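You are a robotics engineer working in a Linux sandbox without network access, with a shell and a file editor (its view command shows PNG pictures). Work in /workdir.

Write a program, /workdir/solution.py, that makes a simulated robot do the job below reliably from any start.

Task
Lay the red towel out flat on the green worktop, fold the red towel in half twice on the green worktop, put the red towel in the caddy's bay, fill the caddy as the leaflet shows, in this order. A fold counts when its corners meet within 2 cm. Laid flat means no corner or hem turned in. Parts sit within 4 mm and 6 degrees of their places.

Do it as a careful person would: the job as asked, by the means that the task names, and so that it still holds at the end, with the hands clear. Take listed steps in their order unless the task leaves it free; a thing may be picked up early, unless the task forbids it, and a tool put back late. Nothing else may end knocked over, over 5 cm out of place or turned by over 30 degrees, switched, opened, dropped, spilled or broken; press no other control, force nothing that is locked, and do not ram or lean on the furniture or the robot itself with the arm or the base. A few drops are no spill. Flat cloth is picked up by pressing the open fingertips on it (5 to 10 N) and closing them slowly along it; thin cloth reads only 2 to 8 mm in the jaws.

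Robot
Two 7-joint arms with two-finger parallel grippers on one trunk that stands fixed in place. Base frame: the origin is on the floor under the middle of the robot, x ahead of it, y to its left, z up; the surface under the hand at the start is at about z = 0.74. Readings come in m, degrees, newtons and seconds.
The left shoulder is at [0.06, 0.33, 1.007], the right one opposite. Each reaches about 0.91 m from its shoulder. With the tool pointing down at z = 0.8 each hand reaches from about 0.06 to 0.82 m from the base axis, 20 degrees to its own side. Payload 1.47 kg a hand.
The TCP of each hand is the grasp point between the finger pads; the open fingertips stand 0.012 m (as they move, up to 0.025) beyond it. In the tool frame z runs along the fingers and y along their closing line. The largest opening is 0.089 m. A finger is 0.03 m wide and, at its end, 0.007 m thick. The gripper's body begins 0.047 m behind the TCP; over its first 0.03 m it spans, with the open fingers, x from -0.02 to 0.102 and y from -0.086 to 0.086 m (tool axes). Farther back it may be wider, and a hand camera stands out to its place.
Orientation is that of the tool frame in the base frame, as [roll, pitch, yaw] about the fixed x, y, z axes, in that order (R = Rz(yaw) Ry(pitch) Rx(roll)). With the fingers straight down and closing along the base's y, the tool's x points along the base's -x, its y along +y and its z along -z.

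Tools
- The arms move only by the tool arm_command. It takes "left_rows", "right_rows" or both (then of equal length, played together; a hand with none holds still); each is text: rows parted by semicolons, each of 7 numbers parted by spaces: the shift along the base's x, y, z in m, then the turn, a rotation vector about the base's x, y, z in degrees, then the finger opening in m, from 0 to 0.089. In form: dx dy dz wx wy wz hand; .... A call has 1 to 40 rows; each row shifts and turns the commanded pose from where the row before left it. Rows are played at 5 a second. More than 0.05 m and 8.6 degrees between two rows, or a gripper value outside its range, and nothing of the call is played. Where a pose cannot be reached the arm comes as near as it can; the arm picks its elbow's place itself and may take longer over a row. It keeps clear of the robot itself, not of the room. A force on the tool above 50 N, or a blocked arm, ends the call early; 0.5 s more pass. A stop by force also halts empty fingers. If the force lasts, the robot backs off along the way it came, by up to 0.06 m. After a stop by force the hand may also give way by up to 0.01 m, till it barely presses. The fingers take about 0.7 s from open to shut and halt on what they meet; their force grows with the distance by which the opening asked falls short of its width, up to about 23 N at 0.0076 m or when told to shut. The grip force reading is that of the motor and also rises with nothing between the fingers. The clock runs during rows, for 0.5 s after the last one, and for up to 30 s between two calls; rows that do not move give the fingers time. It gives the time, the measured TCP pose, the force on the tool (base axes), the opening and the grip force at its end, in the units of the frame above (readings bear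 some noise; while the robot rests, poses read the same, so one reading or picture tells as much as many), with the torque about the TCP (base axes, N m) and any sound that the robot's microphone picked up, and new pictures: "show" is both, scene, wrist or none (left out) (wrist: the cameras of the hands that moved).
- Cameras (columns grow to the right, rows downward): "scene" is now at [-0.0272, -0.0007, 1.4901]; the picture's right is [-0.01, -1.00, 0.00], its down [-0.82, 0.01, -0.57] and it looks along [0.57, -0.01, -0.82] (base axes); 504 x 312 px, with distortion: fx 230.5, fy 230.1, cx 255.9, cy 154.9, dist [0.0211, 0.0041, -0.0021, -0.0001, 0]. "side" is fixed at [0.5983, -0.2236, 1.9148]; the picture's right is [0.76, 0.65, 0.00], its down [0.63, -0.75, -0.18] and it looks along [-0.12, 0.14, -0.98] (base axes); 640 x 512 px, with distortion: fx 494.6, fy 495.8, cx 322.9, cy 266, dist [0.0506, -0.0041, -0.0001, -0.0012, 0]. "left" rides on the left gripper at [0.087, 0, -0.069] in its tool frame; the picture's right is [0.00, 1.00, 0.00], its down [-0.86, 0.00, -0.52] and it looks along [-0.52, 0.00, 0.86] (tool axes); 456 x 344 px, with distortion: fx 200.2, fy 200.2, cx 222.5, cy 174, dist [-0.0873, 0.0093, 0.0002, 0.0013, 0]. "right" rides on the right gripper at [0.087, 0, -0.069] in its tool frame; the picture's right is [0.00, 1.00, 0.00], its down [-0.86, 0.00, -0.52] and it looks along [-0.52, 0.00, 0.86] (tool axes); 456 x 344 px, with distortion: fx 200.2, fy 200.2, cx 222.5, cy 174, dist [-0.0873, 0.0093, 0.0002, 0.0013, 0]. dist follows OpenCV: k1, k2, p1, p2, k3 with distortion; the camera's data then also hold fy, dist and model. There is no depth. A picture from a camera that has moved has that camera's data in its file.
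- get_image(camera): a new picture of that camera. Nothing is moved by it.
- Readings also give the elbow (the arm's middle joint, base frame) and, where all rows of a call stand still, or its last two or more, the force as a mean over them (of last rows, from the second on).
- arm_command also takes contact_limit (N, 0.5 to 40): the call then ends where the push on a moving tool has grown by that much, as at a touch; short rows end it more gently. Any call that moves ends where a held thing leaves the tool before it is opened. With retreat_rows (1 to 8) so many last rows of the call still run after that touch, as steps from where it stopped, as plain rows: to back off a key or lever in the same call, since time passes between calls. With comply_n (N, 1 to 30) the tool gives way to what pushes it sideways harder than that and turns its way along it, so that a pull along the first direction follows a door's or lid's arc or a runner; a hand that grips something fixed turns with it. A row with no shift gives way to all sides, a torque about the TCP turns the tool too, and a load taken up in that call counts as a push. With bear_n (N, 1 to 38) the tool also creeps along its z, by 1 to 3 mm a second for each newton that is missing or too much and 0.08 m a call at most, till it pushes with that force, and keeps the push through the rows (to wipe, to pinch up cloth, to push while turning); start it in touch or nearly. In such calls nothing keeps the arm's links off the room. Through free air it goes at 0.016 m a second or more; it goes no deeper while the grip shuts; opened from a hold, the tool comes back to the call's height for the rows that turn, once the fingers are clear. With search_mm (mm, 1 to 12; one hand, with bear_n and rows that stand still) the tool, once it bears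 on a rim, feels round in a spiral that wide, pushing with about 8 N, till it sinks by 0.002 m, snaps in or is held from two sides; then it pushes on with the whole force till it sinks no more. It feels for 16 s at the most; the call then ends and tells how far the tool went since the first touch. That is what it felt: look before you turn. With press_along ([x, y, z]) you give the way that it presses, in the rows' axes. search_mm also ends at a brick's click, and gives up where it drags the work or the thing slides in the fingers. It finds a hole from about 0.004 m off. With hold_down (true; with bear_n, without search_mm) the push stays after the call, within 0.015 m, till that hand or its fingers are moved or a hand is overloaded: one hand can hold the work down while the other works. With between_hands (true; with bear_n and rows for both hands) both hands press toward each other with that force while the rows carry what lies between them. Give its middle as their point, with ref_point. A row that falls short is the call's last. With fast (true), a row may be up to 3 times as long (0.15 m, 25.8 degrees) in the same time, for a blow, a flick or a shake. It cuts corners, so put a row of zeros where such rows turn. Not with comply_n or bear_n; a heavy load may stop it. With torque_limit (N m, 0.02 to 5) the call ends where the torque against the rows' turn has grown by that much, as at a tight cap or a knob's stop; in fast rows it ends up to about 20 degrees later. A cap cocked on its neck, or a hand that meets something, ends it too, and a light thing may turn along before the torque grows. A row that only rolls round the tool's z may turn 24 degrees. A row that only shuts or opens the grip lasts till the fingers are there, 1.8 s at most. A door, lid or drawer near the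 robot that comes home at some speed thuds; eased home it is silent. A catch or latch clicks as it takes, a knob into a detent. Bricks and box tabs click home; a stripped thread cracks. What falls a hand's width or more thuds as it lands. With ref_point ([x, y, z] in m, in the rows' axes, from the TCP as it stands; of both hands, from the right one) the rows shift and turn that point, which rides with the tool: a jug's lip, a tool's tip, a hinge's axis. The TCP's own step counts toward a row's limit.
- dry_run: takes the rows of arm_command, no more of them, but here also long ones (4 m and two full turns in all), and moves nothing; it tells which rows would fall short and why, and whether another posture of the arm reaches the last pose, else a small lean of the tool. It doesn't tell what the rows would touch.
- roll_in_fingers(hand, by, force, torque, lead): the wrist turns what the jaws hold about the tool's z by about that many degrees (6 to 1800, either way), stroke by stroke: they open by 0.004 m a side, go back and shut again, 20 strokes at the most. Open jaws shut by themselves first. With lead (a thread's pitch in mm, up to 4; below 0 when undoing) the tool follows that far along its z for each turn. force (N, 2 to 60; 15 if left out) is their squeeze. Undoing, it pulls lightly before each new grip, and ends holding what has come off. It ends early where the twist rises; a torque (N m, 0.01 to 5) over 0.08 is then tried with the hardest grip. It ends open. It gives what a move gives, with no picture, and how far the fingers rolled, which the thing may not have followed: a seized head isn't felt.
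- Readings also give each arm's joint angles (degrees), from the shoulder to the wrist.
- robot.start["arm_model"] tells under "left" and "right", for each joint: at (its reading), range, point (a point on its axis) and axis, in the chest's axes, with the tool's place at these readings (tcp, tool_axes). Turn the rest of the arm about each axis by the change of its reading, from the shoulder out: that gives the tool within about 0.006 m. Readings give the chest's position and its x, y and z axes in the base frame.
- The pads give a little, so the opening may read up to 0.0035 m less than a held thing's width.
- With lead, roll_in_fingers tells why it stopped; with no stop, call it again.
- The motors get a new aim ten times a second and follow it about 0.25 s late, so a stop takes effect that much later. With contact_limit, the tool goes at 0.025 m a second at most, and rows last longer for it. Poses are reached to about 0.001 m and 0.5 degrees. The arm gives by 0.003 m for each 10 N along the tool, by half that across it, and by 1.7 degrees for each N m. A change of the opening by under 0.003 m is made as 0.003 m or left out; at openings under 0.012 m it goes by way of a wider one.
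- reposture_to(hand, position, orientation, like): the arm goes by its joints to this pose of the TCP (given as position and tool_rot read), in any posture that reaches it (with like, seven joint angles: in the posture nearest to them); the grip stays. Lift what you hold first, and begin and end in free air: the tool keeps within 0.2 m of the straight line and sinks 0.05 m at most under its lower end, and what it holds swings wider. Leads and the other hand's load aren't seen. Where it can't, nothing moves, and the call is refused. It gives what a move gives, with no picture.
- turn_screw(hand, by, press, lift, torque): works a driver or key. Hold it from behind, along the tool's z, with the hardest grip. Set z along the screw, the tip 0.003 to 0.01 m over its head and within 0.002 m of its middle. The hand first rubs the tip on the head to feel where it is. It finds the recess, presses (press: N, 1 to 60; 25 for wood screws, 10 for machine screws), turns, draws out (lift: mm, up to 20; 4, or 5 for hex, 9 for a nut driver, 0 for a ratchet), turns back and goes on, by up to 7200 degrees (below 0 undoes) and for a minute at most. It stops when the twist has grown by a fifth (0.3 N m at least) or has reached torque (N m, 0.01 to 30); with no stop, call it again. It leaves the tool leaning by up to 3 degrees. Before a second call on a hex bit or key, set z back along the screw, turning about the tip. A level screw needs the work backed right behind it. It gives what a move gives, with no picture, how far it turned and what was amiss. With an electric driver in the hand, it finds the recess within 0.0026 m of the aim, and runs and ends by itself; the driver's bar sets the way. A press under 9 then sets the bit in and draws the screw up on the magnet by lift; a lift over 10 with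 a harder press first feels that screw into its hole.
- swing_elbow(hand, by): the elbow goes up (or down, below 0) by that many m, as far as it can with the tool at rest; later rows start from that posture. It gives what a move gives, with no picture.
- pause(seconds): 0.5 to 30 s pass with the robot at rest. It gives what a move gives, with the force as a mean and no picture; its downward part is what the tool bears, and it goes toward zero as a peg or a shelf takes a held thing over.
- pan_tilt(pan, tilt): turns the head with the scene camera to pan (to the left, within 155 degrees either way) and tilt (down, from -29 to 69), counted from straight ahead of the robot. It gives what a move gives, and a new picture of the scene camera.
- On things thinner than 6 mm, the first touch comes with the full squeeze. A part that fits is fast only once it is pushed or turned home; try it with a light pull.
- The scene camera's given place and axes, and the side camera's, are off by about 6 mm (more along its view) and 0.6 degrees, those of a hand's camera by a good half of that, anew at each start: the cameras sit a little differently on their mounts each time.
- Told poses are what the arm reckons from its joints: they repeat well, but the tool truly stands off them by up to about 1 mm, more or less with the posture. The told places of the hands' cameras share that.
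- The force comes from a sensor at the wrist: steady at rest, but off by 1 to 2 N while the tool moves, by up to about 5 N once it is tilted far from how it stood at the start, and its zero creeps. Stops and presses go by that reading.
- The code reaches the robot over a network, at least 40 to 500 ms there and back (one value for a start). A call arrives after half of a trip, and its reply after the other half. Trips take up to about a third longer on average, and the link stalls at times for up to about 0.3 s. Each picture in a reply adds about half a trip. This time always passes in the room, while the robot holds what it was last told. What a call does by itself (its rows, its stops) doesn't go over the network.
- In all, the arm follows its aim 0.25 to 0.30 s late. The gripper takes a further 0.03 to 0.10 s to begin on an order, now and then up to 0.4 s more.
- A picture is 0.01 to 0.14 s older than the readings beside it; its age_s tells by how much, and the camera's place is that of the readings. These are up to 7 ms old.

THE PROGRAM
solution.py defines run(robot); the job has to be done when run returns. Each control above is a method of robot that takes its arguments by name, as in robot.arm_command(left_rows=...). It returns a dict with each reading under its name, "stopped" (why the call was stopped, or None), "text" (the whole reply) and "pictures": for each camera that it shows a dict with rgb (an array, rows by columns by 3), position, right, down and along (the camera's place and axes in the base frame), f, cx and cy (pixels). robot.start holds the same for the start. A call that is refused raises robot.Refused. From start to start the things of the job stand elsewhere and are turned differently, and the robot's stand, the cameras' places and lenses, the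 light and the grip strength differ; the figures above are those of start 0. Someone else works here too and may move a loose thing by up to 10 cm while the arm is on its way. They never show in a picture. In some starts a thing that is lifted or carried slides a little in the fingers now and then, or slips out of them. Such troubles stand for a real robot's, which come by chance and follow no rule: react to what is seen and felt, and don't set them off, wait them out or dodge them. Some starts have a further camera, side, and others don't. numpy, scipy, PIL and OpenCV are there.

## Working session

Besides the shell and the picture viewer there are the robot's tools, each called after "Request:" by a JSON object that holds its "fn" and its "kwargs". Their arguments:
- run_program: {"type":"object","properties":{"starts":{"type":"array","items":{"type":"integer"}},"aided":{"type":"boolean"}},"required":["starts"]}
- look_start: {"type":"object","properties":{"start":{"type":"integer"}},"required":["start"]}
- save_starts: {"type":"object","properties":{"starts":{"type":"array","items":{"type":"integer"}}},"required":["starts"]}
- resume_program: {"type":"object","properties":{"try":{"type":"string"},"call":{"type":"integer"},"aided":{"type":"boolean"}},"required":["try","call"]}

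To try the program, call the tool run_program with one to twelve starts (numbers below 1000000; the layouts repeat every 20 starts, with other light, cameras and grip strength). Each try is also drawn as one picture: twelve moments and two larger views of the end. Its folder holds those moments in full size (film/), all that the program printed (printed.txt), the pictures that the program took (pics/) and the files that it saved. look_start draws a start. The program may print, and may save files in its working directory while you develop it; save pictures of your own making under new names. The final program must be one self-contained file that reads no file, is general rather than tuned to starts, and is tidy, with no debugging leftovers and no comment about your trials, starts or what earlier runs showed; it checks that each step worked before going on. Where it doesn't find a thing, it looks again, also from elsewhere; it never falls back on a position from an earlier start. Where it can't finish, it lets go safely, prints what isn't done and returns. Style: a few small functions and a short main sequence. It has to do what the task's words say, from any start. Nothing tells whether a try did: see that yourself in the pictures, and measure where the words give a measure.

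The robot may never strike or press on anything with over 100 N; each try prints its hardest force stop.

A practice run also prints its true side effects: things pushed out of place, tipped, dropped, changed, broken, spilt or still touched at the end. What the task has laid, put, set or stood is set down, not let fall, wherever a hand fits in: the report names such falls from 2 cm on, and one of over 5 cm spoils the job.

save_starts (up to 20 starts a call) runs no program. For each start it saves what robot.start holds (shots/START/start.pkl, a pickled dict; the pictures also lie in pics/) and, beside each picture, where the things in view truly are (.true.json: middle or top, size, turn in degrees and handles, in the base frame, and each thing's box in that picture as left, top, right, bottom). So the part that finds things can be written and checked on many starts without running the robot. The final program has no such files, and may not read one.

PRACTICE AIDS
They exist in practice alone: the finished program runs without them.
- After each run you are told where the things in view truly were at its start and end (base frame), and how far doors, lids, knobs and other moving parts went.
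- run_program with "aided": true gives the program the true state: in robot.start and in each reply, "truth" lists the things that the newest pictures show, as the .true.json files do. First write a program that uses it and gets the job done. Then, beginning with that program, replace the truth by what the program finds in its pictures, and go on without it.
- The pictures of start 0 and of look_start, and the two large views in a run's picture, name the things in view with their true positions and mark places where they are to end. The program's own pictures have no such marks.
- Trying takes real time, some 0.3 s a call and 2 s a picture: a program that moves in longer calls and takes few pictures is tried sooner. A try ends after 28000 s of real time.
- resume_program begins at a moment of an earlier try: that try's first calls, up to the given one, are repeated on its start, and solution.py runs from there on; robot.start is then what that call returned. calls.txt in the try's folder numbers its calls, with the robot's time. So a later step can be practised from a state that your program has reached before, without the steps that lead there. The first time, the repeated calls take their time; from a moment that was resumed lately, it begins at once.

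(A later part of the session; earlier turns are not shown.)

View /workdir/runs/076_start406/film.png

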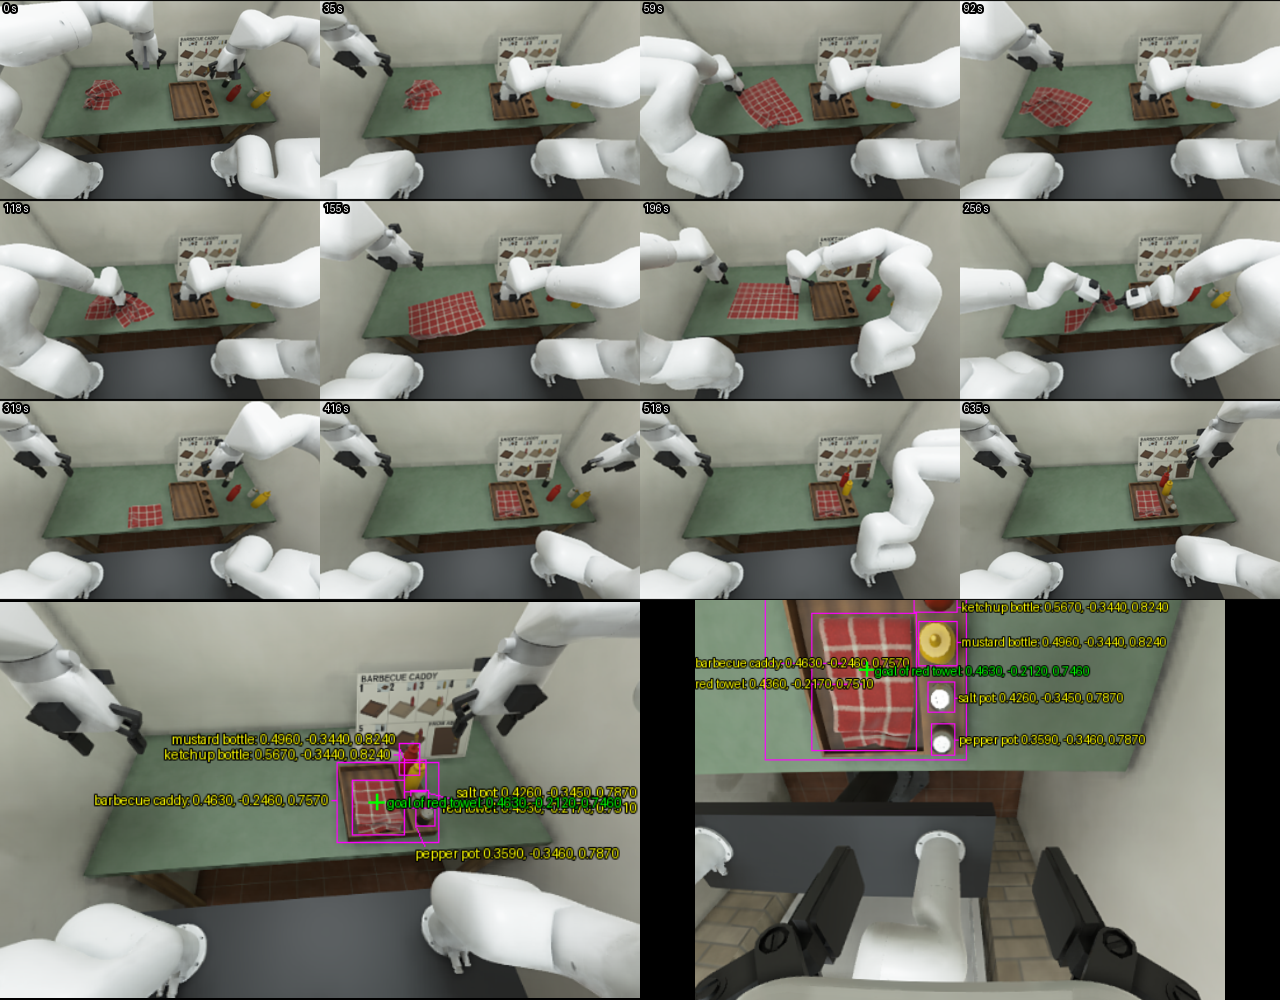

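View /workdir/runs/076_start409/film.png

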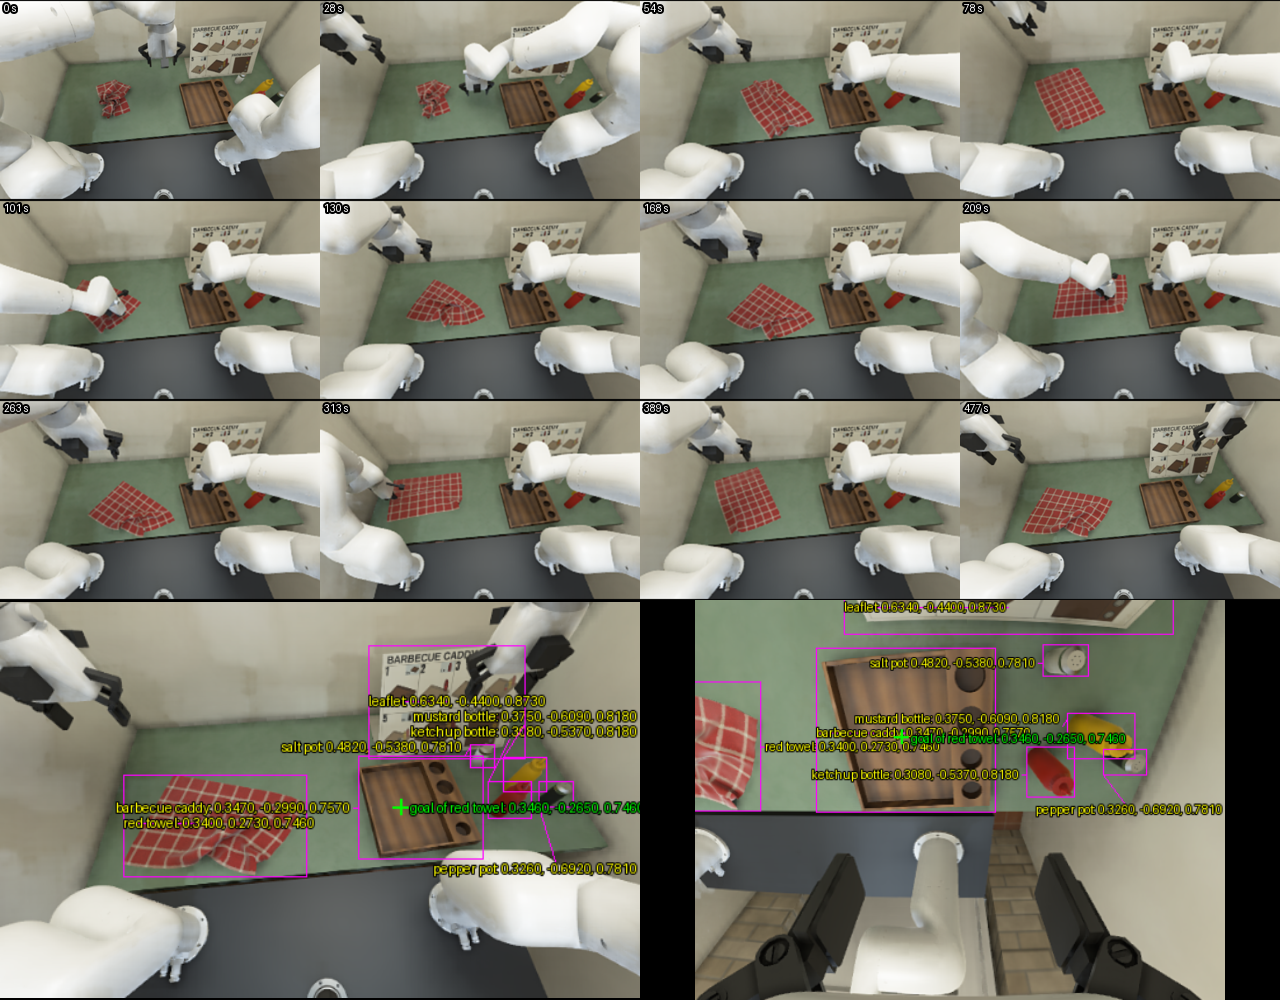

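```bash
cd /workdir; cat src/g_towel.py
```

```text
# ---------------------------------------------------------------- pinching cloth

TOUCH = TABLE + 0.029
RIDGE = 0.043


def work_corner(scene):
    """The near right corner of the place where the towel is worked on."""
    return np.array([max(scene.room.front + 0.03, 0.27), free_from(scene) + 0.035])


def stand_aside(arms, scene):
    """Take the right hand, low down, out from under the left arm and out of its view."""
    travel(arms, RIGHT, pose((max(scene.room.front + 0.1, 0.35), free_from(scene) - 0.12), 0.87, 0, OPEN), 0.87)


def slide_fingers(arms, hands, openings, force, one_sided):
    """Go through openings with the fingertips pressed on the cloth; one-sided, the right finger stays where it is."""
    rows = {}
    for hand in hands:
        sway, drift = attitude(arms.at(hand)).apply([[0.0006, 0, 0], [0, -0.5 * one_sided, 0]])
        rows[hand] = [[*(drift * change + sway * (-1) ** n), 0, 0, 0, opening]
                      for n, (opening, change) in enumerate(zip(openings, np.diff([openings[0]] + openings)))]
    arms.play(rows, bear_n=force)


def pinch(arms, grips, force=7, one_sided=False):
    """Set the open fingertips on the cloth and close them along it."""
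    arms.move({hand: [changed(grip, (0, 0, 0.025)), grip] for hand, grip in grips.items()})
    wide = next(iter(grips.values()))[6]
    slide_fingers(arms, grips, [wide, *np.arange(wide, 0.0125, -0.007), 0, 0], force, one_sided)


def smooth_out(arms, hands, wide, force=3.5, one_sided=False):
    """Open the fingers on the cloth so that they wipe the pinched ridge flat, and lift them off."""
    slide_fingers(arms, hands, [0, 0, 0, 0.013, *np.linspace(0.02, wide, int(wide / 0.009) + 1)], force, one_sided)
    SNAP(arms, 'opened')  #DEV
    arms.move({hand: [changed(arms.at(hand), (0, 0, 0.06))] for hand in hands}, step=0.03)


def stroke(arms, scene, points, headings):
    """The poses that take the left hand's shut fingertips through these points and turn them so, with the hand best placed."""
    def cost(poses):
        if not all(wrist_allows(LEFT, p) and reachable(LEFT, p) for p in poses):
            return np.inf
        tight = max(0.03 - min(clearance(scene, p) for p in poses), 0)
        return 50 * tight + abs(poses[0][3] - arms.at(LEFT)[3]) / 300 + max(abs(p[3] - azimuth(LEFT, p)) for p in poses) / 200

    choices = [[over_tips(in_reach(LEFT, pose(xy, TOUCH + 0.005, heading + turn, 0))) for xy, heading in zip(points, headings)]
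               for turn in range(-360, 361, 90)]
    return min(choices, key=cost)


def drag(arms, poses, hand=LEFT):
    """Press the fingertips on the cloth at the first pose and draw it along through the others."""
    travel(arms, hand, changed(poses[0], z=0.81), 0.85)
    arms.move({hand: poses[:1]}, 0.02)
    arms.move({hand: poses[:1] * 3 + poses}, 0.018, bear_n=5)
    arms.move({hand: [changed(arms.at(hand), (0, 0, 0.06))]}, 0.03)


def has_cloth(arms, hand):
    return arms.opening[hand] == 0 and arms.width(hand) > 0.0013


def over_tips(p):
    """The pose moved so that its shut fingertips come where its TCP was."""
    return changed(p, -0.02 * attitude(p).apply(UP)[:2])


def holding(hand, xy, z, heading, lean=0):
    """The pose whose shut fingertips are over this place, leant so far to the left of the heading."""
    return over_tips(in_reach(hand, pose(xy, z, heading, 0, lean * unit(heading + 90)), heading if z < TOUCH + 0.01 else None))


def carry(arms, paths, step=0.035, rest=0):
    if arms.move(paths, step, rest) or not all(has_cloth(arms, hand) for hand in paths):
        raise Failed("the towel slipped")


def look_at_towel(arms, scene, hand, spot, height, heading=0):
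    """The towel's outline, from over this spot or else from higher up over the whole free worktop."""
    for xy, up in ((spot, height), (work_corner(scene) + [0.15, 0.25], 0.55), (work_corner(scene) + [0.15, -0.1], 0.55)):
        try:
            return Cloth(look_from(arms, hand, xy, up, heading), scene)
        except Failed as failure:
            missing = failure
    raise missing


def survey_towel(arms, scene):
    """The towel's outline; if the first view cuts it off, from higher up and over that side."""
    spot = work_corner(scene) + [0.18, 0.27]
    cloth = look_at_towel(arms, scene, LEFT, spot, 0.5)
    if cloth.visible.all():
        return cloth
    return look_at_towel(arms, scene, LEFT, spot + 0.07 * unit(bearing(cloth.edge[~cloth.visible].mean(0) - spot)), 0.56)


def let_everything_go(arms, scene):
    """Lower whatever the hands still hold onto the free worktop, open them and take them away."""
    aloft = [hand for hand in SIDE if has_cloth(arms, hand) and arms.at(hand)[2] > TOUCH + 0.03]
    if aloft:
        middle = np.mean([arms.at(hand)[:2] for hand in aloft], axis=0)
        corner = work_corner(scene)
        shift = np.array([corner[0] + 0.15, max(middle[1], corner[1] + 0.06)]) - middle
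        over = {hand: changed(arms.at(hand), shift, z=max(arms.at(hand)[2], 0.95)) for hand in aloft}
        arms.move({hand: [changed(arms.at(hand), z=p[2]), holding(hand, p, p[2], p[3])] for hand, p in over.items()}, 0.03)
        arms.move({hand: [holding(hand, p, TOUCH + 0.005, p[3])] for hand, p in over.items()}, 0.02, contact_limit=4)
    arms.move({hand: [changed(arms.at(hand), opening=0.07)] for hand in SIDE}, rest=2)
    for hand in sorted(SIDE, key=lambda hand: -arms.at(hand)[2]):
        park(arms, hand)


# ---------------------------------------------------------------- laying the towel flat

def flaw(tip):
    """How unlike a flat corner of the towel a tip of the outline is."""
    return abs(tip.angle - 92) / 50 + 100 * tip.bent + 30 * tip.blunt + 2 * max(tip.askew - 0.38, 0)


def tug(arms, scene, cloth, goal, inward):
    """Draw the towel to a goal by the tip that points most that way; the worktop's friction rolls its folds out."""
    rim = [Tip(xy, bearing(cloth.middle - xy), 180, 0.02, 0.01, 1) for xy in cloth.edge[cloth.visible][::30]]
    for tip in sorted(cloth.tips() + rim, key=lambda tip: flaw(tip) + abs(wrap(bearing(cloth.middle - tip.xy) - inward)) / 30):
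        start = tip.xy + 0.03 * unit(tip.inward)
        turn = np.clip(wrap(inward + wrap(bearing(tip.xy - goal) - inward) / 3 - tip.inward), -80, 80)
        poses = stroke(arms, scene, [start, goal], [tip.inward, tip.inward + turn])
        if start[0] > scene.room.front + 0.015 and length(poses[0][4:6]) < 35 and clearance(scene, poses[0]) > 0.005:
            log('draw', round(flaw(tip), 2), tip)  #DEV
            return drag(arms, poses)
    raise Failed("the towel lies out of reach")


def pull_end(arms, scene, cloth, end, goal):
    """Draw the open towel to a goal by the middle of its right (0) or left (1) end; gives its new outline."""
    heading = cloth.lengthwise()
    start = cloth.sides(heading)[0][end].mean(0) + (0.03, -0.03)[end] * unit(heading)
    drag(arms, stroke(arms, scene, [start, goal], [heading, 90]))
    return survey_towel(arms, scene)


def bring_in(arms, scene, cloth):
    """Draw the open towel to where it lies along the worktop and both hands reach it; gives its new outline."""
    goal = work_corner(scene) + [TOWEL_WIDTH / 2 + 0.035, 0.03]
    for _ in range(3):
        if abs(cloth.lengthwise() - 90) > 25 or cloth.middle[1] < goal[1] + 0.25:
            cloth = pull_end(arms, scene, cloth, 1, np.array([goal[0], min(goal[1] + 0.54, scene.room.left - 0.1)]))
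        cloth = pull_end(arms, scene, cloth, 0, goal)
        if abs(cloth.lengthwise() - 90) < 8 and cloth.edge[:, 0].min() > scene.room.front + 0.012:
            break
    return cloth


def scrape(arms, scene, cloth, place):
    """Draw the towel round till a place on its hem hangs over the worktop's front edge, which opens it, and back."""
    radius, start = max(length(place - cloth.middle) - 0.11, 0.05), bearing(place - cloth.middle) % 360
    hub = np.array([scene.room.front + 0.025 + radius, free_from(scene) + 0.27])
    turns = np.linspace(start, 180, 6)
    points = [middle + radius * unit(turn) for middle, turn in zip(np.linspace(cloth.middle, hub, 6), turns)]
    log('scrape', place, start)  #DEV
    drag(arms, stroke(arms, scene, points + [points[-1] + [0.16, 0]], [*turns, 180]))


def square_up(arms, scene, cloth):
    """Pull a little at the flat towel's corners till it has just the slight skew that folding takes out; gives its new outline."""
    for end in (1, -1, 1, -1):
        skew = cloth.skew() - 0.004
        log('skew', round(skew * 1000 + 4, 1))  #DEV
        if abs(skew) < 0.0045:
            break
        outward = end * turned([TOWEL_LENGTH, np.copysign(TOWEL_WIDTH, skew)], cloth.lengthwise())
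        start = cloth.middle + 0.43 * outward
        drag(arms, stroke(arms, scene, [start, start + (abs(skew) + 0.005) * outward / length(outward)], [bearing(outward)] * 2))
        cloth = survey_towel(arms, scene)
    return cloth


def lay_flat(arms, scene):
    """Tug the towel toward each corner of the free worktop in turn, and open its hems, till it lies flat; gives its outline."""
    room = scene.room
    near, far = max(room.front + 0.07, 0.27), min(room.front + 0.4, 0.71)
    right = free_from(scene) + 0.04
    left = min(room.left - 0.1, right + 0.62)
    goals = [((near, right), 55), ((far, left), -125), ((far, right + 0.02), 125), ((near, left), -55)]
    stand_aside(arms, scene)
    cloth, allowed = survey_towel(arms, scene), 0.0075
    for goal, inward in goals * 4:
        if cloth.is_open():
            cloth = bring_in(arms, scene, cloth)
            log('laid')  #DEV
        if not cloth.is_open():
            tug(arms, scene, cloth, np.array(goal), inward)
        elif (place := cloth.turned_in(allowed)) is None:
            return square_up(arms, scene, cloth)
        else:
            scrape(arms, scene, cloth, place)
            allowed = min(allowed + 0.0015, 0.0105)
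        cloth = survey_towel(arms, scene)
    raise Failed("the towel did not come to lie flat")


# ---------------------------------------------------------------- folding

def fingertips(p):
    return p[:3] + 0.025 * attitude(p).apply(UP)


def tipped(point, heading, opening=0, lean=(0, 0)):
    """The pose whose fingertips are at this point."""
    p = pose(point, point[2], heading, opening, lean)
    return changed(p, p[:3] - fingertips(p))


def backed(p, by):
    return changed(p, -by * attitude(p).apply(UP))


def on_line(middle, z, heading, span):
    """The poses of both hands on the ends of a line, cameras facing apart."""
    ends = {hand: middle + side * unit(heading) * span / 2 for hand, side in SIDE.items()}
    return {hand: holding(hand, end, z, turnable(hand, end, heading + 90 - SIDE[hand] * 90)) for hand, end in ends.items()}


def pinch_ridge(arms, cloth, grips):
    """Pinch the cloth with both hands at these poses, set right by a close look."""
    for hand, z in ((LEFT, 0.92), (RIGHT, 0.83)):
        travel(arms, hand, changed(grips[hand], z=z), 0.86)
    arms.move({hand: [changed(grip, z=0.83)] for hand, grip in grips.items()})
    grips = {hand: changed(grip, cloth.drift(arms.look(hand), grip[:2]), opening=RIDGE) for hand, grip in grips.items()}
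    if np.isnan(list(grips.values())).any():
        raise Failed("the towel has been moved")
    log('aim', [np.round(g[:2]*1000,1).tolist() for g in grips.values()])  #DEV
    for aside, thickest in ((0, 0.0052), (0.003, 0.0052), (-0.003, 0.014)):
        pinch(arms, {hand: changed(grip, aside * unit(grip[3] + 90)) for hand, grip in grips.items()})
        log('pinched', [arms.width(h) for h in grips]); [arms.look(h) for h in grips]  #DEV
        grips = {hand: grip for hand, grip in grips.items() if not 0.0013 < arms.width(hand) < thickest}
        if not grips:
            return
        smooth_out(arms, grips, RIDGE)
    raise Failed("the fold line could not be pinched")


def fold_lengthwise(arms, scene, flat):
    """Lift the towel by its long middle line, so that the halves hang together, and draw them out as a strip."""
    ends = flat.halving_line(90, 0.016)
    span, heading = length(ends[1] - ends[0]), bearing(ends[1] - ends[0])
    pinch_ridge(arms, flat, on_line(ends.mean(0), TOUCH + 0.002, heading, span))
    hang_at, half = work_corner(scene) + [0.235, TOWEL_LENGTH / 2], TOWEL_WIDTH / 2
    path = (0, half + 0.006), (0.005, half - 0.023), (0.1, half - 0.055), (half + 0.045, 0.021), (half + 0.08, 0.003)
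    legs = [on_line(ends.mean(0), 0.83, heading, span)] + [on_line(hang_at - [back, 0], TOUCH + up, 90, span) for back, up in path]
    carry(arms, {hand: [leg[hand] for leg in legs[:2]] for hand in SIDE}, 0.03, 3)
    carry(arms, {hand: [leg[hand] for leg in legs[2:]] for hand in SIDE}, 0.025)
    arms.move({LEFT: [changed(legs[-1][LEFT], (-0.016, 0), opening=0.031)]}, 0.006, 1)
    arms.move({LEFT: [changed(arms.at(LEFT), (-0.01, 0), z=0.92)]}, 0.025)
    SNAP(arms, 'doubled')  #DEV


def hand_over(arms):
    """Let the left hand take the fold beside the right one and raise the strip's end; gives the point that the right one held."""
    corner = np.append(fingertips(arms.at(RIGHT))[:2] + [0.04, 0], TABLE + 0.075)
    carry(arms, {RIGHT: [tipped(corner, -90)]}, 0.02)
    astride = tipped(corner + [0, 0.036, -0.035], 90, 0.07, (0, -45))
    travel(arms, LEFT, backed(astride, 0.09), 0.9)
    arms.move({LEFT: [astride]}, 0.02)
    carry(arms, {LEFT: [changed(astride, opening=0.03), changed(astride, opening=0)]}, rest=2)
    arms.move({RIGHT: [tipped(corner, -90, 0.025)]}, rest=1)
    arms.move({RIGHT: [tipped(corner + [0, -0.05, 0.03], -90, 0.025)]}, 0.025)
    rise = np.array([0.03, 0, 0.137])
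    carry(arms, {LEFT: [changed(astride, rise, opening=0)]}, 0.025)
    return corner + rise


def take_end(arms, corner):
    """Gather both layers of the hanging end in the right hand, stroke them toward their corners and take them over."""
    def jaws(lower, deeper, aside, opening):
        level = tipped(corner + [-aside, 0.012, -0.057], -90, opening, (0, 70))
        return changed(level, attitude(level).apply([lower, 0, deeper]))

    arms.move({RIGHT: [jaws(0.008, -0.09, 0.016, OPEN)]}, rest=2)
    arms.move({RIGHT: [jaws(0.008, 0.022, 0.016, OPEN)]}, 0.02)
    log('take1'); arms.look(RIGHT)  #DEV
    arms.move({RIGHT: [jaws(0.008, 0.022, 0.008, 0.055), jaws(0.008, 0.022, 0, 0.03), jaws(0.008, 0.022, 0, 0.013)]}, rest=2)
    arms.move({RIGHT: [jaws(0.025, 0.003, 0, 0.013)]}, 0.012)
    arms.move({RIGHT: [jaws(0.025, 0.003, 0, 0.013), jaws(0.025, 0.003, 0, 0)]}, 0.012, 2)
    log('pinched', [arms.width(h) for h in SIDE])  #DEV
    if not 0.0013 < arms.width(RIGHT) < 0.006:
        raise Failed("the strip's end was not caught")
    loose = changed(arms.at(LEFT), opening=0.03)
    arms.move({LEFT: [loose]}, rest=1)
    arms.move({LEFT: [backed(loose, 0.09)]}, 0.025)
    arms.look(RIGHT)  #DEV


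def draw_strip(arms, scene):
    """Draw the strip straight, up to the caddy; gives the far corner of its free end and its bearing."""
    park(arms, LEFT)
    x, y, _ = fingertips(arms.at(RIGHT))
    goal = caddy_left(scene) - 0.03
    carry(arms, {RIGHT: [tipped((x, y - 0.03, TABLE + 0.19), -90), tipped((x + 0.025, goal, TABLE + 0.17), 0)]}, 0.025)
    strip = look_at_towel(arms, scene, LEFT, (x + 0.02, goal + 0.29), 0.3)
    park(arms, LEFT)
    return strip.far_left(90)


def on_strip(corner, heading, across, along, z, turn=-90):
    """The pose for the fingertips at a place counted from the far corner of the strip's free end."""
    return tipped(np.append(corner + turned([across, along], heading + 90), TABLE + z), heading + turn)


def fold_over(arms, corner, heading, margins):
    """Turn the held end over onto the free one, again till the stripes show that they meet, and let go."""
    at = partial(on_strip, corner, heading)
    hold, half = np.array([0.052, 0.06]), TOWEL_LENGTH / 2 - 0.005
    for attempt in range(3):
        across, reach = hold[0], half - hold[1]
        back = [at(across, half - 0.75 * reach, 0.55 * reach), at(across, half - 0.2 * reach, 0.95 * reach), at(across, half + 0.04, 0.9 * reach)]
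        arc = [at(across, half - ahead * reach, up * reach) for ahead, up in ((0, 1.1), (0.63, 0.8), (0.88, 0.45), (0.95, 0.2))]
        carry(arms, {RIGHT: (back if attempt else []) + arc + [at(*hold, 0.016)]}, 0.02, 1)
        beyond = overhang(arms.look(RIGHT), corner, heading + 90, margins)
        log('landing', hold * 1000, beyond * 1000)  #DEV
        if (abs(beyond + [0.006, 0.004]) < [0.014, 0.017]).all():
            break
        hold += (beyond + [0.006, 0.004]) * [1, 0.6]
    here, way = arms.at(RIGHT), unit(heading)
    arms.move({RIGHT: [changed(here, 0.008 * way, opening=0.02)]}, rest=2)
    arms.move({RIGHT: [changed(here, 0.045 * way, z=here[2] + up, opening=0.02) for up in (0, 0.03)]}, 0.012)
    SNAP(arms, 'released')  #DEV
    arms.move({RIGHT: [at(0.018, 0.05, 0.045), at(0.018, 0.05, 0.015), at(0.012, 0.012, 0.012)]}, 0.015)
    arms.play({RIGHT: [[0] * 7] * 4}, bear_n=3)
    arms.move({RIGHT: [at(0.012, 0.012, 0.08)]}, 0.025)


def stroke_top(arms, corner, heading):
    """Hold the stack down at its fold and stroke any wave in its top half out toward the corners."""
    at = partial(on_strip, corner, heading)
    travel(arms, RIGHT, at(0.025, 0.2, 0.04, -180), 0.84)
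    arms.move({RIGHT: [at(0.025, 0.2, 0.008, -180)]}, 0.015)
    travel(arms, LEFT, at(0.018, 0.03, 0.06), 0.9)
    SNAP(arms, 'before'); arms.look(LEFT)  #DEV
    arms.play({RIGHT: [[0] * 7] * 4}, bear_n=8, hold_down=True)
    for start, force in ((0.03, 1.5), (0.05, 2.5)):
        arms.move({LEFT: [at(0.018, start, 0.04), at(0.018, start, 0.008)]}, 0.02)
        arms.move({LEFT: [at(0.018, start, 0.008)] * 4 + [at(0.018, 0.005, 0.008)]}, 0.006, bear_n=force)
        arms.move({LEFT: [at(0.018, 0.005, 0.04)]}, 0.02)
        SNAP(arms, 'stroked')  #DEV
    arms.move({RIGHT: [at(0.025, 0.2, 0.07, -180)]}, 0.02)
    park(arms, LEFT)


def fold_twice(arms, scene, flat):
    """Fold the flat towel along its length and then across it; gives the place of the stack."""
    fold_lengthwise(arms, scene, flat)
    take_end(arms, hand_over(arms))
    corner, heading = draw_strip(arms, scene)
    log('corner', corner * 1000, heading, flat.margins() * 1000)  #DEV
    fold_over(arms, corner, heading, flat.margins())
    stroke_top(arms, corner, heading)
    return corner + turned([0.075, 0.1], heading + 90)


# ---------------------------------------------------------------- stowing

def look_at_stack(arms, scene, spot):
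    """The outline of the twice folded towel, which is only this small if its layers cover each other."""
    stack = look_at_towel(arms, scene, RIGHT, spot, 0.27)
    size = np.ptp(stack.frame(0)[1], axis=0)
    log('stack', size * 1000)  #DEV
    if (abs(size - [TOWEL_WIDTH / 2, TOWEL_LENGTH / 2]) > [0.018, 0.012]).any():
        raise Failed("the towel's corners do not meet")
    return stack


def over_bay(scene, ahead, aside, up, lean, turn):
    """The pose for the fingertips over the bay, counted along its length, away from the robot, and to the left of that."""
    way = -45 + wrap(scene.caddy[2] + 135, 180)
    tips = np.append(on_caddy(scene.caddy, BAY) + turned([ahead, aside], way), HOLE_FLOOR + up)
    return in_reach(RIGHT, tipped(tips, way + turn, 0, lean * unit(way)), way)


def take_by_faces(arms, edge):
    """Pass a finger under the end that sticks out over this point, raise it and clamp it; tells whether all layers are caught."""
    def jaws(ahead, up, opening):
        lower = tipped(edge + [ahead, 0, up], 90, opening, (35, 0))
        return changed(lower, attitude(lower).apply([0, opening / 2, 0]))

    arms.unwind(RIGHT, jaws(0, 0.13, 0.05))
    if arms.move({RIGHT: [jaws(-0.045, 0.07, 0.05), jaws(-0.05, 0.03, 0.05)]}, 0.03):
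        return False
    arms.move({RIGHT: [jaws(-0.01, -0.024, 0.05)]}, 0.012)
    SNAP(arms, 'under')  #DEV
    arms.move({RIGHT: [jaws(-0.008, -0.008, 0.04), jaws(-0.003, 0, 0.02), jaws(-0.002, 0.003, 0.013), jaws(0, 0.005, 0)]}, 0.008, 2)
    log('pinched', [arms.width(RIGHT)]); SNAP(arms, 'shut')  #DEV
    if 0.0037 < arms.width(RIGHT) < 0.025:
        return True
    arms.move({RIGHT: [jaws(-0.003, 0, 0.03), jaws(-0.01, -0.02, 0.05), jaws(-0.05, 0.03, 0.05)]}, 0.008)
    return False


def take_at_edge(arms, scene, stack):
    """Turn and slide the stack till its open end sticks out over the worktop's front edge, and take it there."""
    heading, overhang, beside = -90, 0.023, caddy_left(scene) + 0.16
    ends = stack.sides(heading)[0]
    reach = length(ends[1].mean(0) - ends[0].mean(0)) - 0.135
    for attempt in range(8):
        heading, front = stack.frame(heading)[0], front_edge(stack.plan, scene.room)
        press = stack.sides(heading)[0][1].mean(0) - 0.135 * unit(heading)
        goal = np.array([front - overhang + reach, beside])
        log('T edge', round(front, 4), round(heading, 1), press * 1000, goal * 1000, round(reach * 1000)); SNAP(arms, 'edge')  #DEV
        if abs(press[0] - goal[0]) > 0.0035 + 0.0005 * attempt or abs(press[1] - goal[1]) > 0.015 or abs(heading) > 4 + attempt:
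            drag(arms, [pose(press, TOUCH - 0.005, heading + 90, 0.076), pose(goal, TOUCH - 0.005, 90 - 0.03 * heading, 0.076)], RIGHT)
        elif take_by_faces(arms, np.array([front, press[1] + 0.025, TABLE])):
            return
        else:
            overhang, beside = overhang + 0.003, beside - 0.02
        stack, heading = look_at_towel(arms, scene, RIGHT, goal + [0.02, 0], 0.27, 90), 0
    raise Failed("the folded towel could not be picked up")


def stow_from_edge(arms, scene, stack):
    """Take the stack's open end at the worktop's edge and lay it in the bay, from the far end toward the robot."""
    take_at_edge(arms, scene, stack)
    here = arms.at(RIGHT)
    carry(arms, {RIGHT: [changed(here, (0.03, 0, 0.08)), changed(here, (0.14, 0, 0.26)), over_bay(scene, 0.105, 0.017, 0.26, 35, 90)]}, 0.025, 2)
    SNAP(arms, 'hanging')  #DEV
    path = (0.105, 0.205, 35), (0.035, 0.15, 35), (-0.045, 0.06, 30), (-0.082, 0.009, 25)
    carry(arms, {RIGHT: [over_bay(scene, ahead, 0.017, up, lean, 90) for ahead, up, lean in path]}, 0.015)
    SNAP(arms, 'in bay')  #DEV
    loose = changed(arms.at(RIGHT), opening=0.02)
    arms.move({RIGHT: [loose]}, rest=2)
    arms.move({RIGHT: [changed(backed(loose, 0.045), -0.009 * unit(loose[3] - 90)), in_reach(RIGHT, changed(loose, z=0.88))]}, 0.012)
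    SNAP(arms, 'opened')  #DEV


def raise_end(arms, corner, heading):
    """Raise the pinched end of the stack; if a layer stays behind, lower it again. Tells whether it is up."""
    low = arms.at(RIGHT)
    arms.move({RIGHT: [changed(low, (0, 0, 0.03))]}, 0.015)
    carry(arms, {RIGHT: [in_reach(RIGHT, changed(low, (0, 0, 0.1)), heading)]}, 0.02, 2)
    plan = Plan(arms.look(RIGHT), corner - 0.2, corner + 0.2, step=0.002)
    under = (abs(turned(plan.xy - corner, -heading - 90) - [0.055, 0.0]) < [0.045, 0.02]).all(-1)
    log('left behind', np.mean(plan.red[under] > 0.45).round(2))  #DEV
    SNAP(arms, 'raised')  #DEV
    if np.mean(plan.red[under] > 0.45) < 0.33:
        return True
    arms.move({RIGHT: [changed(low, (*0.04 * unit(heading), 0.003))]}, 0.015)
    return False


def pinch_stack(arms, scene, stack):
    """Pinch up the stack's end against a finger that stands by its corners, so that these are clamped too, and raise it."""
    for inset in (0.005, 0.008, 0.003, 0.005):
        corner, heading = stack.far_left(stack.frame(90)[0])
        grip = pose(corner + turned([inset + 0.038, 0.024], heading + 90), TOUCH + 0.002, heading, 0.076)
        travel(arms, RIGHT, changed(grip, z=0.83), 0.86)
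        if length(stack.drift(arms.look(RIGHT), grip[:2])) < 0.008:
            pinch(arms, {RIGHT: grip}, 18, one_sided=True)
            log('pinched', [arms.width(RIGHT)]); SNAP(arms, 'shut')  #DEV
            if 0.0048 < arms.width(RIGHT) < 0.018 and raise_end(arms, corner, heading):
                return
            smooth_out(arms, [RIGHT], 0.076, 4, one_sided=True)
        stack = look_at_stack(arms, scene, stack.middle)
    raise Failed("the folded towel could not be picked up")


def stow_by_pinch(arms, scene, stack):
    """Pinch up the stack's open end, lay it in the bay from the near end on, and wipe the ridge flat."""
    pinch_stack(arms, scene, stack)
    here = arms.at(RIGHT)
    carry(arms, {RIGHT: [in_reach(RIGHT, changed(here, z=1.0, lean=20 * unit(here[3])), here[3]), over_bay(scene, -0.09, -0.02, 0.26, 30, 0)]}, 0.03, 2)
    SNAP(arms, 'hanging')  #DEV
    path = (-0.09, -0.02, 0.18, 30), (0, -0.025, 0.09, 25), (0.06, -0.06, 0.04, 20), (0.08, -0.058, 0.012, 8), (0.08, -0.048, 0.007, 8)
    carry(arms, {RIGHT: [over_bay(scene, *leg, 0) for leg in path]}, 0.015)
    SNAP(arms, 'in bay')  #DEV
    smooth_out(arms, [RIGHT], 0.068, 4, one_sided=True)


def towel_in_bay(arms, scene):
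    """The points of the red patch that lies most in the bay, if there is one, and which of them are in the bay."""
    middle = on_caddy(scene.caddy, BAY)
    plan = Plan(look_from(arms, RIGHT, middle + [0.02, 0], 0.34), middle - 0.25, middle + 0.25, RIM - 0.015, 0.002)
    in_bay = (abs(turned(plan.xy - middle, -scene.caddy[2])) < BAY_HALF + 0.006).all(-1)
    patches = blobs(ndimage.binary_closing(ndimage.binary_opening(plan.red > 0.7), iterations=4), 500)
    patch = max((p for p in patches if (p & in_bay).sum() > 300), key=lambda p: (p & in_bay).sum(), default=in_bay & False)
    log('bay', patch.sum(), (patch & ~in_bay).sum())  #DEV
    return plan.xy[patch], in_bay[patch]


def stow(arms, scene, spot):
    """Put the folded towel that lies round a spot in the caddy's bay."""
    scene = scene._replace(caddy=locate_caddy(arms, scene.room))
    room_at_edge = scene.room.front - STAND_FRONT > 0.04
    (stow_from_edge if room_at_edge else stow_by_pinch)(arms, scene, look_at_stack(arms, scene, spot))
    _, inside = towel_in_bay(arms, scene)
    log('stowed')  #DEV
    if inside.sum() < 3000 or (~inside).sum() > 100:
        raise Failed("the towel did not come to lie in the bay")


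def put_towel_away(arms, scene):
    """Lay the towel flat and fold it twice, from the beginning again if a step does not work out, and stow it."""
    for _ in range(3):
        flat = lay_flat(arms, scene)
        try:
            spot = fold_twice(arms, scene, flat)
        except Failed as failure:
            print(f"Starting over with the towel, since {failure}.")
            log('FAILED', failure); SNAP(arms, 'failed')  #DEV
            let_everything_go(arms, scene)
        else:
            return stow(arms, scene, spot)
    raise Failed("the towel could not be folded")
```

```bash
cd /workdir; cat src/f_cloth.py src/z_main.py; cat dev/mp.py
```

```text
# ---------------------------------------------------------------- seeing the towel

TOWEL_LENGTH, TOWEL_WIDTH, STRIPE_PITCH = 0.45, 0.30, 0.05
Tip = namedtuple("Tip", "xy inward angle blunt bent askew")


class Cloth:
    """The towel's outline on the worktop, as a view shows it, with a point each millimetre."""

    def __init__(self, view, scene):
        room = scene.room
        self.plan = plan = Plan(view, (room.front - 0.06, free_from(scene) - 0.2), (room.front + 0.57, room.left), TABLE + 0.002)
        off_caddy = (abs(turned(plan.xy - scene.caddy[:2], -scene.caddy[2])) > CADDY_HALF + 0.012).any(-1)
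        off_leaflet = (plan.xy[..., 0] < room.leaflet_foot - 0.015) | (plan.xy[..., 1] > room.leaflet_left + 0.03)
        cover = np.exp(plan.light - worktop_nearby(plan, plan.light)) * (plan.red + 1.5 * plan.blue)
        red = ((cover > 0.37) | (plan.red > 0.6)) & ndimage.binary_dilation(plan.red > 0.6, iterations=13)
        red &= off_caddy & off_leaflet & (plan.xy[..., 0] > room.front + 0.004)
        patches = blobs(ndimage.binary_opening(ndimage.binary_closing(red, iterations=2), iterations=2), 1500)
        if not patches:
            raise Failed("the towel was not found")
        self.mask = ndimage.binary_fill_holes(patches[0])
        self.middle, self.area = plan.xy[self.mask].mean(0), self.mask.sum() * plan.step ** 2
        cells = max(cv2.findContours(np.uint8(self.mask), cv2.RETR_EXTERNAL, cv2.CHAIN_APPROX_NONE)[0], key=len)[:, 0, ::-1]
        self.edge = evenly(ndimage.gaussian_filter1d(plan.low + cells * plan.step, 1.5, axis=0, mode="wrap"))
        self.visible = plan.sample(ndimage.binary_erosion(plan.seen, iterations=5) * 1.0, self.edge) > 0.5

    def tips(self):
        """The pointed places of the outline."""
        before, after = (np.roll(self.edge, k, axis=0) - self.edge for k in (25, -25))
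        opening = (bearing(before.T) - bearing(after.T)) % 360
        sharpest = (opening == ndimage.minimum_filter1d(opening, 45, mode="wrap")) & (opening < 140)
        in_view = ndimage.minimum_filter1d(self.visible, 51, mode="wrap")
        return [self.tip_at(index) for index in np.flatnonzero(sharpest & in_view)]

    def tip_at(self, index):
        sides = [self.edge.take(index + way * np.arange(8, 45), axis=0, mode="wrap") for way in (-1, 1)]
        middles = [side.mean(0) for side in sides]
        ways = [np.linalg.svd(side - m)[2][0] for side, m in zip(sides, middles)]
        ways = [way * np.sign(way @ (m - self.edge[index])) for way, m in zip(ways, middles)]
        bent = max(np.std((side - m) @ turned(way, 90)) for side, m, way in zip(sides, middles, ways))
        meeting = middles[0] + ways[0] * np.linalg.lstsq(np.array([ways[0], -ways[1]]).T, middles[1] - middles[0], rcond=None)[0][0]
        near = self.edge.take(index + np.arange(-20, 21), axis=0, mode="wrap")
        angle = (bearing(ways[0]) - bearing(ways[1])) % 360
        inward = bearing(ways[1]) + angle / 2
        xy = near[(near @ unit(inward)).argmin()]
        return Tip(xy, inward, angle, length(near - meeting).min(), bent, self.askew(xy + 0.04 * unit(inward), inward + 45))

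    def askew(self, xy, heading):
        """How little the stripes round a place run along and across a heading, from 0 to 2."""
        near = ndimage.binary_erosion(self.mask & self.plan.seen, iterations=4) & (length(self.plan.xy - xy) < 0.045)
        along, across = np.gradient(self.plan.red)
        slope = (along + 1j * across)[near] * np.exp(-1j * np.radians(heading))
        return 1 - np.sum(abs(slope) ** 2 * np.cos(4 * np.angle(slope))) / (np.sum(abs(slope) ** 2) + 1e-9)

    def frame(self, heading):
        """The bearing, near this one, of a side of the rectangle round the outline, and the outline along and across it."""
        heading += wrap(cv2.minAreaRect(np.float32(self.edge * 1000))[2] - heading, 90)
        return heading, turned(self.edge - self.middle, -heading)

    def lengthwise(self):
        """The bearing, from 0 to 180, of the outline's longer sides."""
        heading, local = self.frame(0)
        return (heading + 90 * np.ptp(local, axis=0).argmax()) % 180

    def thread(self, heading):
        """A map of the distance along the weave in about this direction, read from the stripes that cross it."""
        plain = (self.plan.xy - self.middle) @ unit(heading)
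        inner = ndimage.binary_erosion(self.mask, iterations=3) & self.plan.seen
        wave = np.where(inner, self.plan.red - self.plan.red[inner].mean(), 0) * np.exp(-2j * np.pi * plain / STRIPE_PITCH)
        wave = ndimage.gaussian_filter(wave, 22)
        usual = wave[inner].mean()
        return plain + (np.angle(usual) + np.angle(wave / usual)) * STRIPE_PITCH / (2 * np.pi)

    def sides(self, heading):
        """For the outline's two sides that face against and along a heading: their points and their places on the weave."""
        heading, local = self.frame(heading)
        low, high = local.min(0), local.max(0)
        between = (local[:, 1] > low[1] + 0.035) & (local[:, 1] < high[1] - 0.035)
        sides = [self.edge[between & (way * local[:, 0] > 0)] for way in (-1, 1)]
        thread = self.thread(heading)
        return sides, [self.plan.sample(thread, side) for side in sides], thread

    def is_open(self):
        return self.area > 0.86 * TOWEL_LENGTH * TOWEL_WIDTH

    def turned_in(self, allowed):
        """Where the outline falls most short of a rectangle of the weave that has the towel's size; None if it lies flat."""
        heading = self.lengthwise()
        (_, ends, along), (_, hems, across) = self.sides(heading), self.sides(heading + 90)
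        low = np.array([np.percentile(places[0], 25) for places in (ends, hems)])
        high = np.array([np.percentile(places[1], 75) for places in (ends, hems)])
        full = outline((low + high) / 2 + box(*(high - low) / 2), 100)
        shown = np.stack([self.plan.sample(thread, self.edge) for thread in (along, across)], -1)
        gaps = np.nan_to_num(length(full[:, None] - shown), nan=1)
        worst = gaps[gaps.min(1).argmax()]
        log('flat', round(worst.min() * 1000, 1), high - low)  #DEV
        if worst.min() > allowed or (high - low < [TOWEL_LENGTH - 0.017, TOWEL_WIDTH - 0.017]).any() or not self.visible.all():
            return self.edge[worst.argmin()]
        return None

    def skew(self):
        """How much farther to the left the far corners of the towel's ends lie than their near ones."""
        ends = [turned(end - self.middle, -self.lengthwise()) for end in self.sides(90)[0]]
        return -TOWEL_WIDTH * np.mean([np.polyfit(end[:, 1], end[:, 0], 1)[0] for end in ends])

    def halving_line(self, heading, inset):
        """The ends, so far inside the outline, of the thread in about this direction that halves the cloth."""
        _, ends, thread = self.sides(heading + 90)
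        half = np.mean([np.median(end) for end in ends])
        heading = self.frame(heading)[0]
        inside = [side + way * inset * unit(heading) for side, way in zip(self.sides(heading)[0], (1, -1))]
        return np.array([side[np.argsort(abs(self.plan.sample(thread, side) - half))[:15]].mean(0) for side in inside])

    def margins(self):
        """The places on the weave of the near side and of the right end."""
        return np.array([np.median(self.sides(heading)[1][0]) for heading in (0, 90)])

    def far_left(self, heading):
        """The corner between the outline's far side, which has about this bearing, and its left end, and that side's bearing."""
        tip = self.edge[(self.edge @ unit(heading - 35)).argmax()]
        for reach in (0.03, 0.012, 0.006):
            across, along = turned(self.edge - tip, -heading - 90).T
            side, end = (abs(across) < reach) & (abs(along - 0.085) < 0.07), (abs(along) < reach) & (abs(across - 0.05) < 0.035)
            if min(side.sum(), end.sum()) < 30:
                raise Failed("the towel's end is out of shape")
            slope, offset = np.polyfit(along[side], across[side], 1)
            tip, heading = tip + turned([offset, np.median(along[end])], heading + 90), heading - np.degrees(slope)
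        return tip, heading

    def drift(self, view, xy):
        """How far a closer view shows the cloth round a place from where this one does; NaN if it is not there."""
        close = Plan(view, xy - 0.08, xy + 0.08, self.plan.z, 0.002)

        def likeness(shift):
            both = np.array([close.red, self.plan.sample(self.plan.red, close.xy - shift)]).reshape(2, -1)
            return np.corrcoef(both[:, np.isfinite(both).all(0)])[0, 1]

        shift = climb(likeness, np.zeros(2), 0.003)
        log('drift', shift * 1000, round(likeness(shift), 2))  #DEV
        return shift if likeness(shift) > 0.7 else np.full(2, np.nan)


def overhang(view, corner, heading, margins):
    """How far a top layer with these margins reaches beyond the sides that leave a corner along and across a heading."""
    plan = Plan(view, corner - 0.2, corner + 0.2, TABLE + 0.006)
    local = turned(plan.xy - corner, -heading)
    window = plan.seen & (abs(local - [0.065, 0.125]) < 0.05).all(-1) & (plan.red > 0.1)
    if window.sum() < 2000:
        raise Failed("the fold did not come to lie on the towel")
    pale = np.maximum(np.median(plan.red[window]) - plan.red[window], 0)
    wave = -pale @ np.exp(-2j * np.pi * local[window] / STRIPE_PITCH)
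    return wrap(np.angle(wave) * STRIPE_PITCH / (2 * np.pi) - margins, STRIPE_PITCH)


def evenly(loop):
    """A closed line with its points a millimetre apart."""
    loop = np.vstack([loop, loop[:1]])
    along = np.append(0, np.cumsum(length(np.diff(loop, axis=0))))
    return np.stack([np.interp(np.arange(0, along[-1], 0.001), along, values) for values in loop.T], -1)


# ---------------------------------------------------------------- the job

def run(robot):
    arms, scene = Arms(robot), None
    to_do = ["lay the towel flat, fold it twice and put it in the bay"] + [f"put the {item.name} in its hole" for item in LEAFLET_ORDER]
    try:
        scene = get_ready(arms)
        put_towel_away(arms, scene)
        to_do.pop(0)
        for index in range(len(LEAFLET_ORDER)):
            fill_hole(arms, scene.room, index)
            to_do.pop(0)
        park(arms, RIGHT)
        print("The job is done.")
    except Failed as failure:
        print(f"Stopped, since {failure}. Not done: {'; '.join(to_do) or 'take the hand away'}.")
        if scene:
            with suppress(Failed):
                let_everything_go(arms, scene)
# mp.py cols run start:n,n,... : the program's own pictures
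import sys,cv2,numpy as np,glob
cols=int(sys.argv[1]); run=int(sys.argv[2]); ims=[]
for spec in sys.argv[3:]:
    s,ns=spec.split(':')
    for n in ns.split(','):
        f=glob.glob(f'runs/{run:03d}_start{s}/pics/{int(n):03d}_*.png')[0]
        im=cv2.imread(f)[10:280,60:400].copy(); cv2.putText(im,f'{s}:{n}',(3,14),0,0.5,(0,255,255),1); ims.append(im)
while len(ims)%cols: ims.append(ims[0]*0)
cv2.imwrite('view/a.png',np.vstack([np.hstack(ims[i:i+cols]) for i in range(0,len(ims),cols)]))
```

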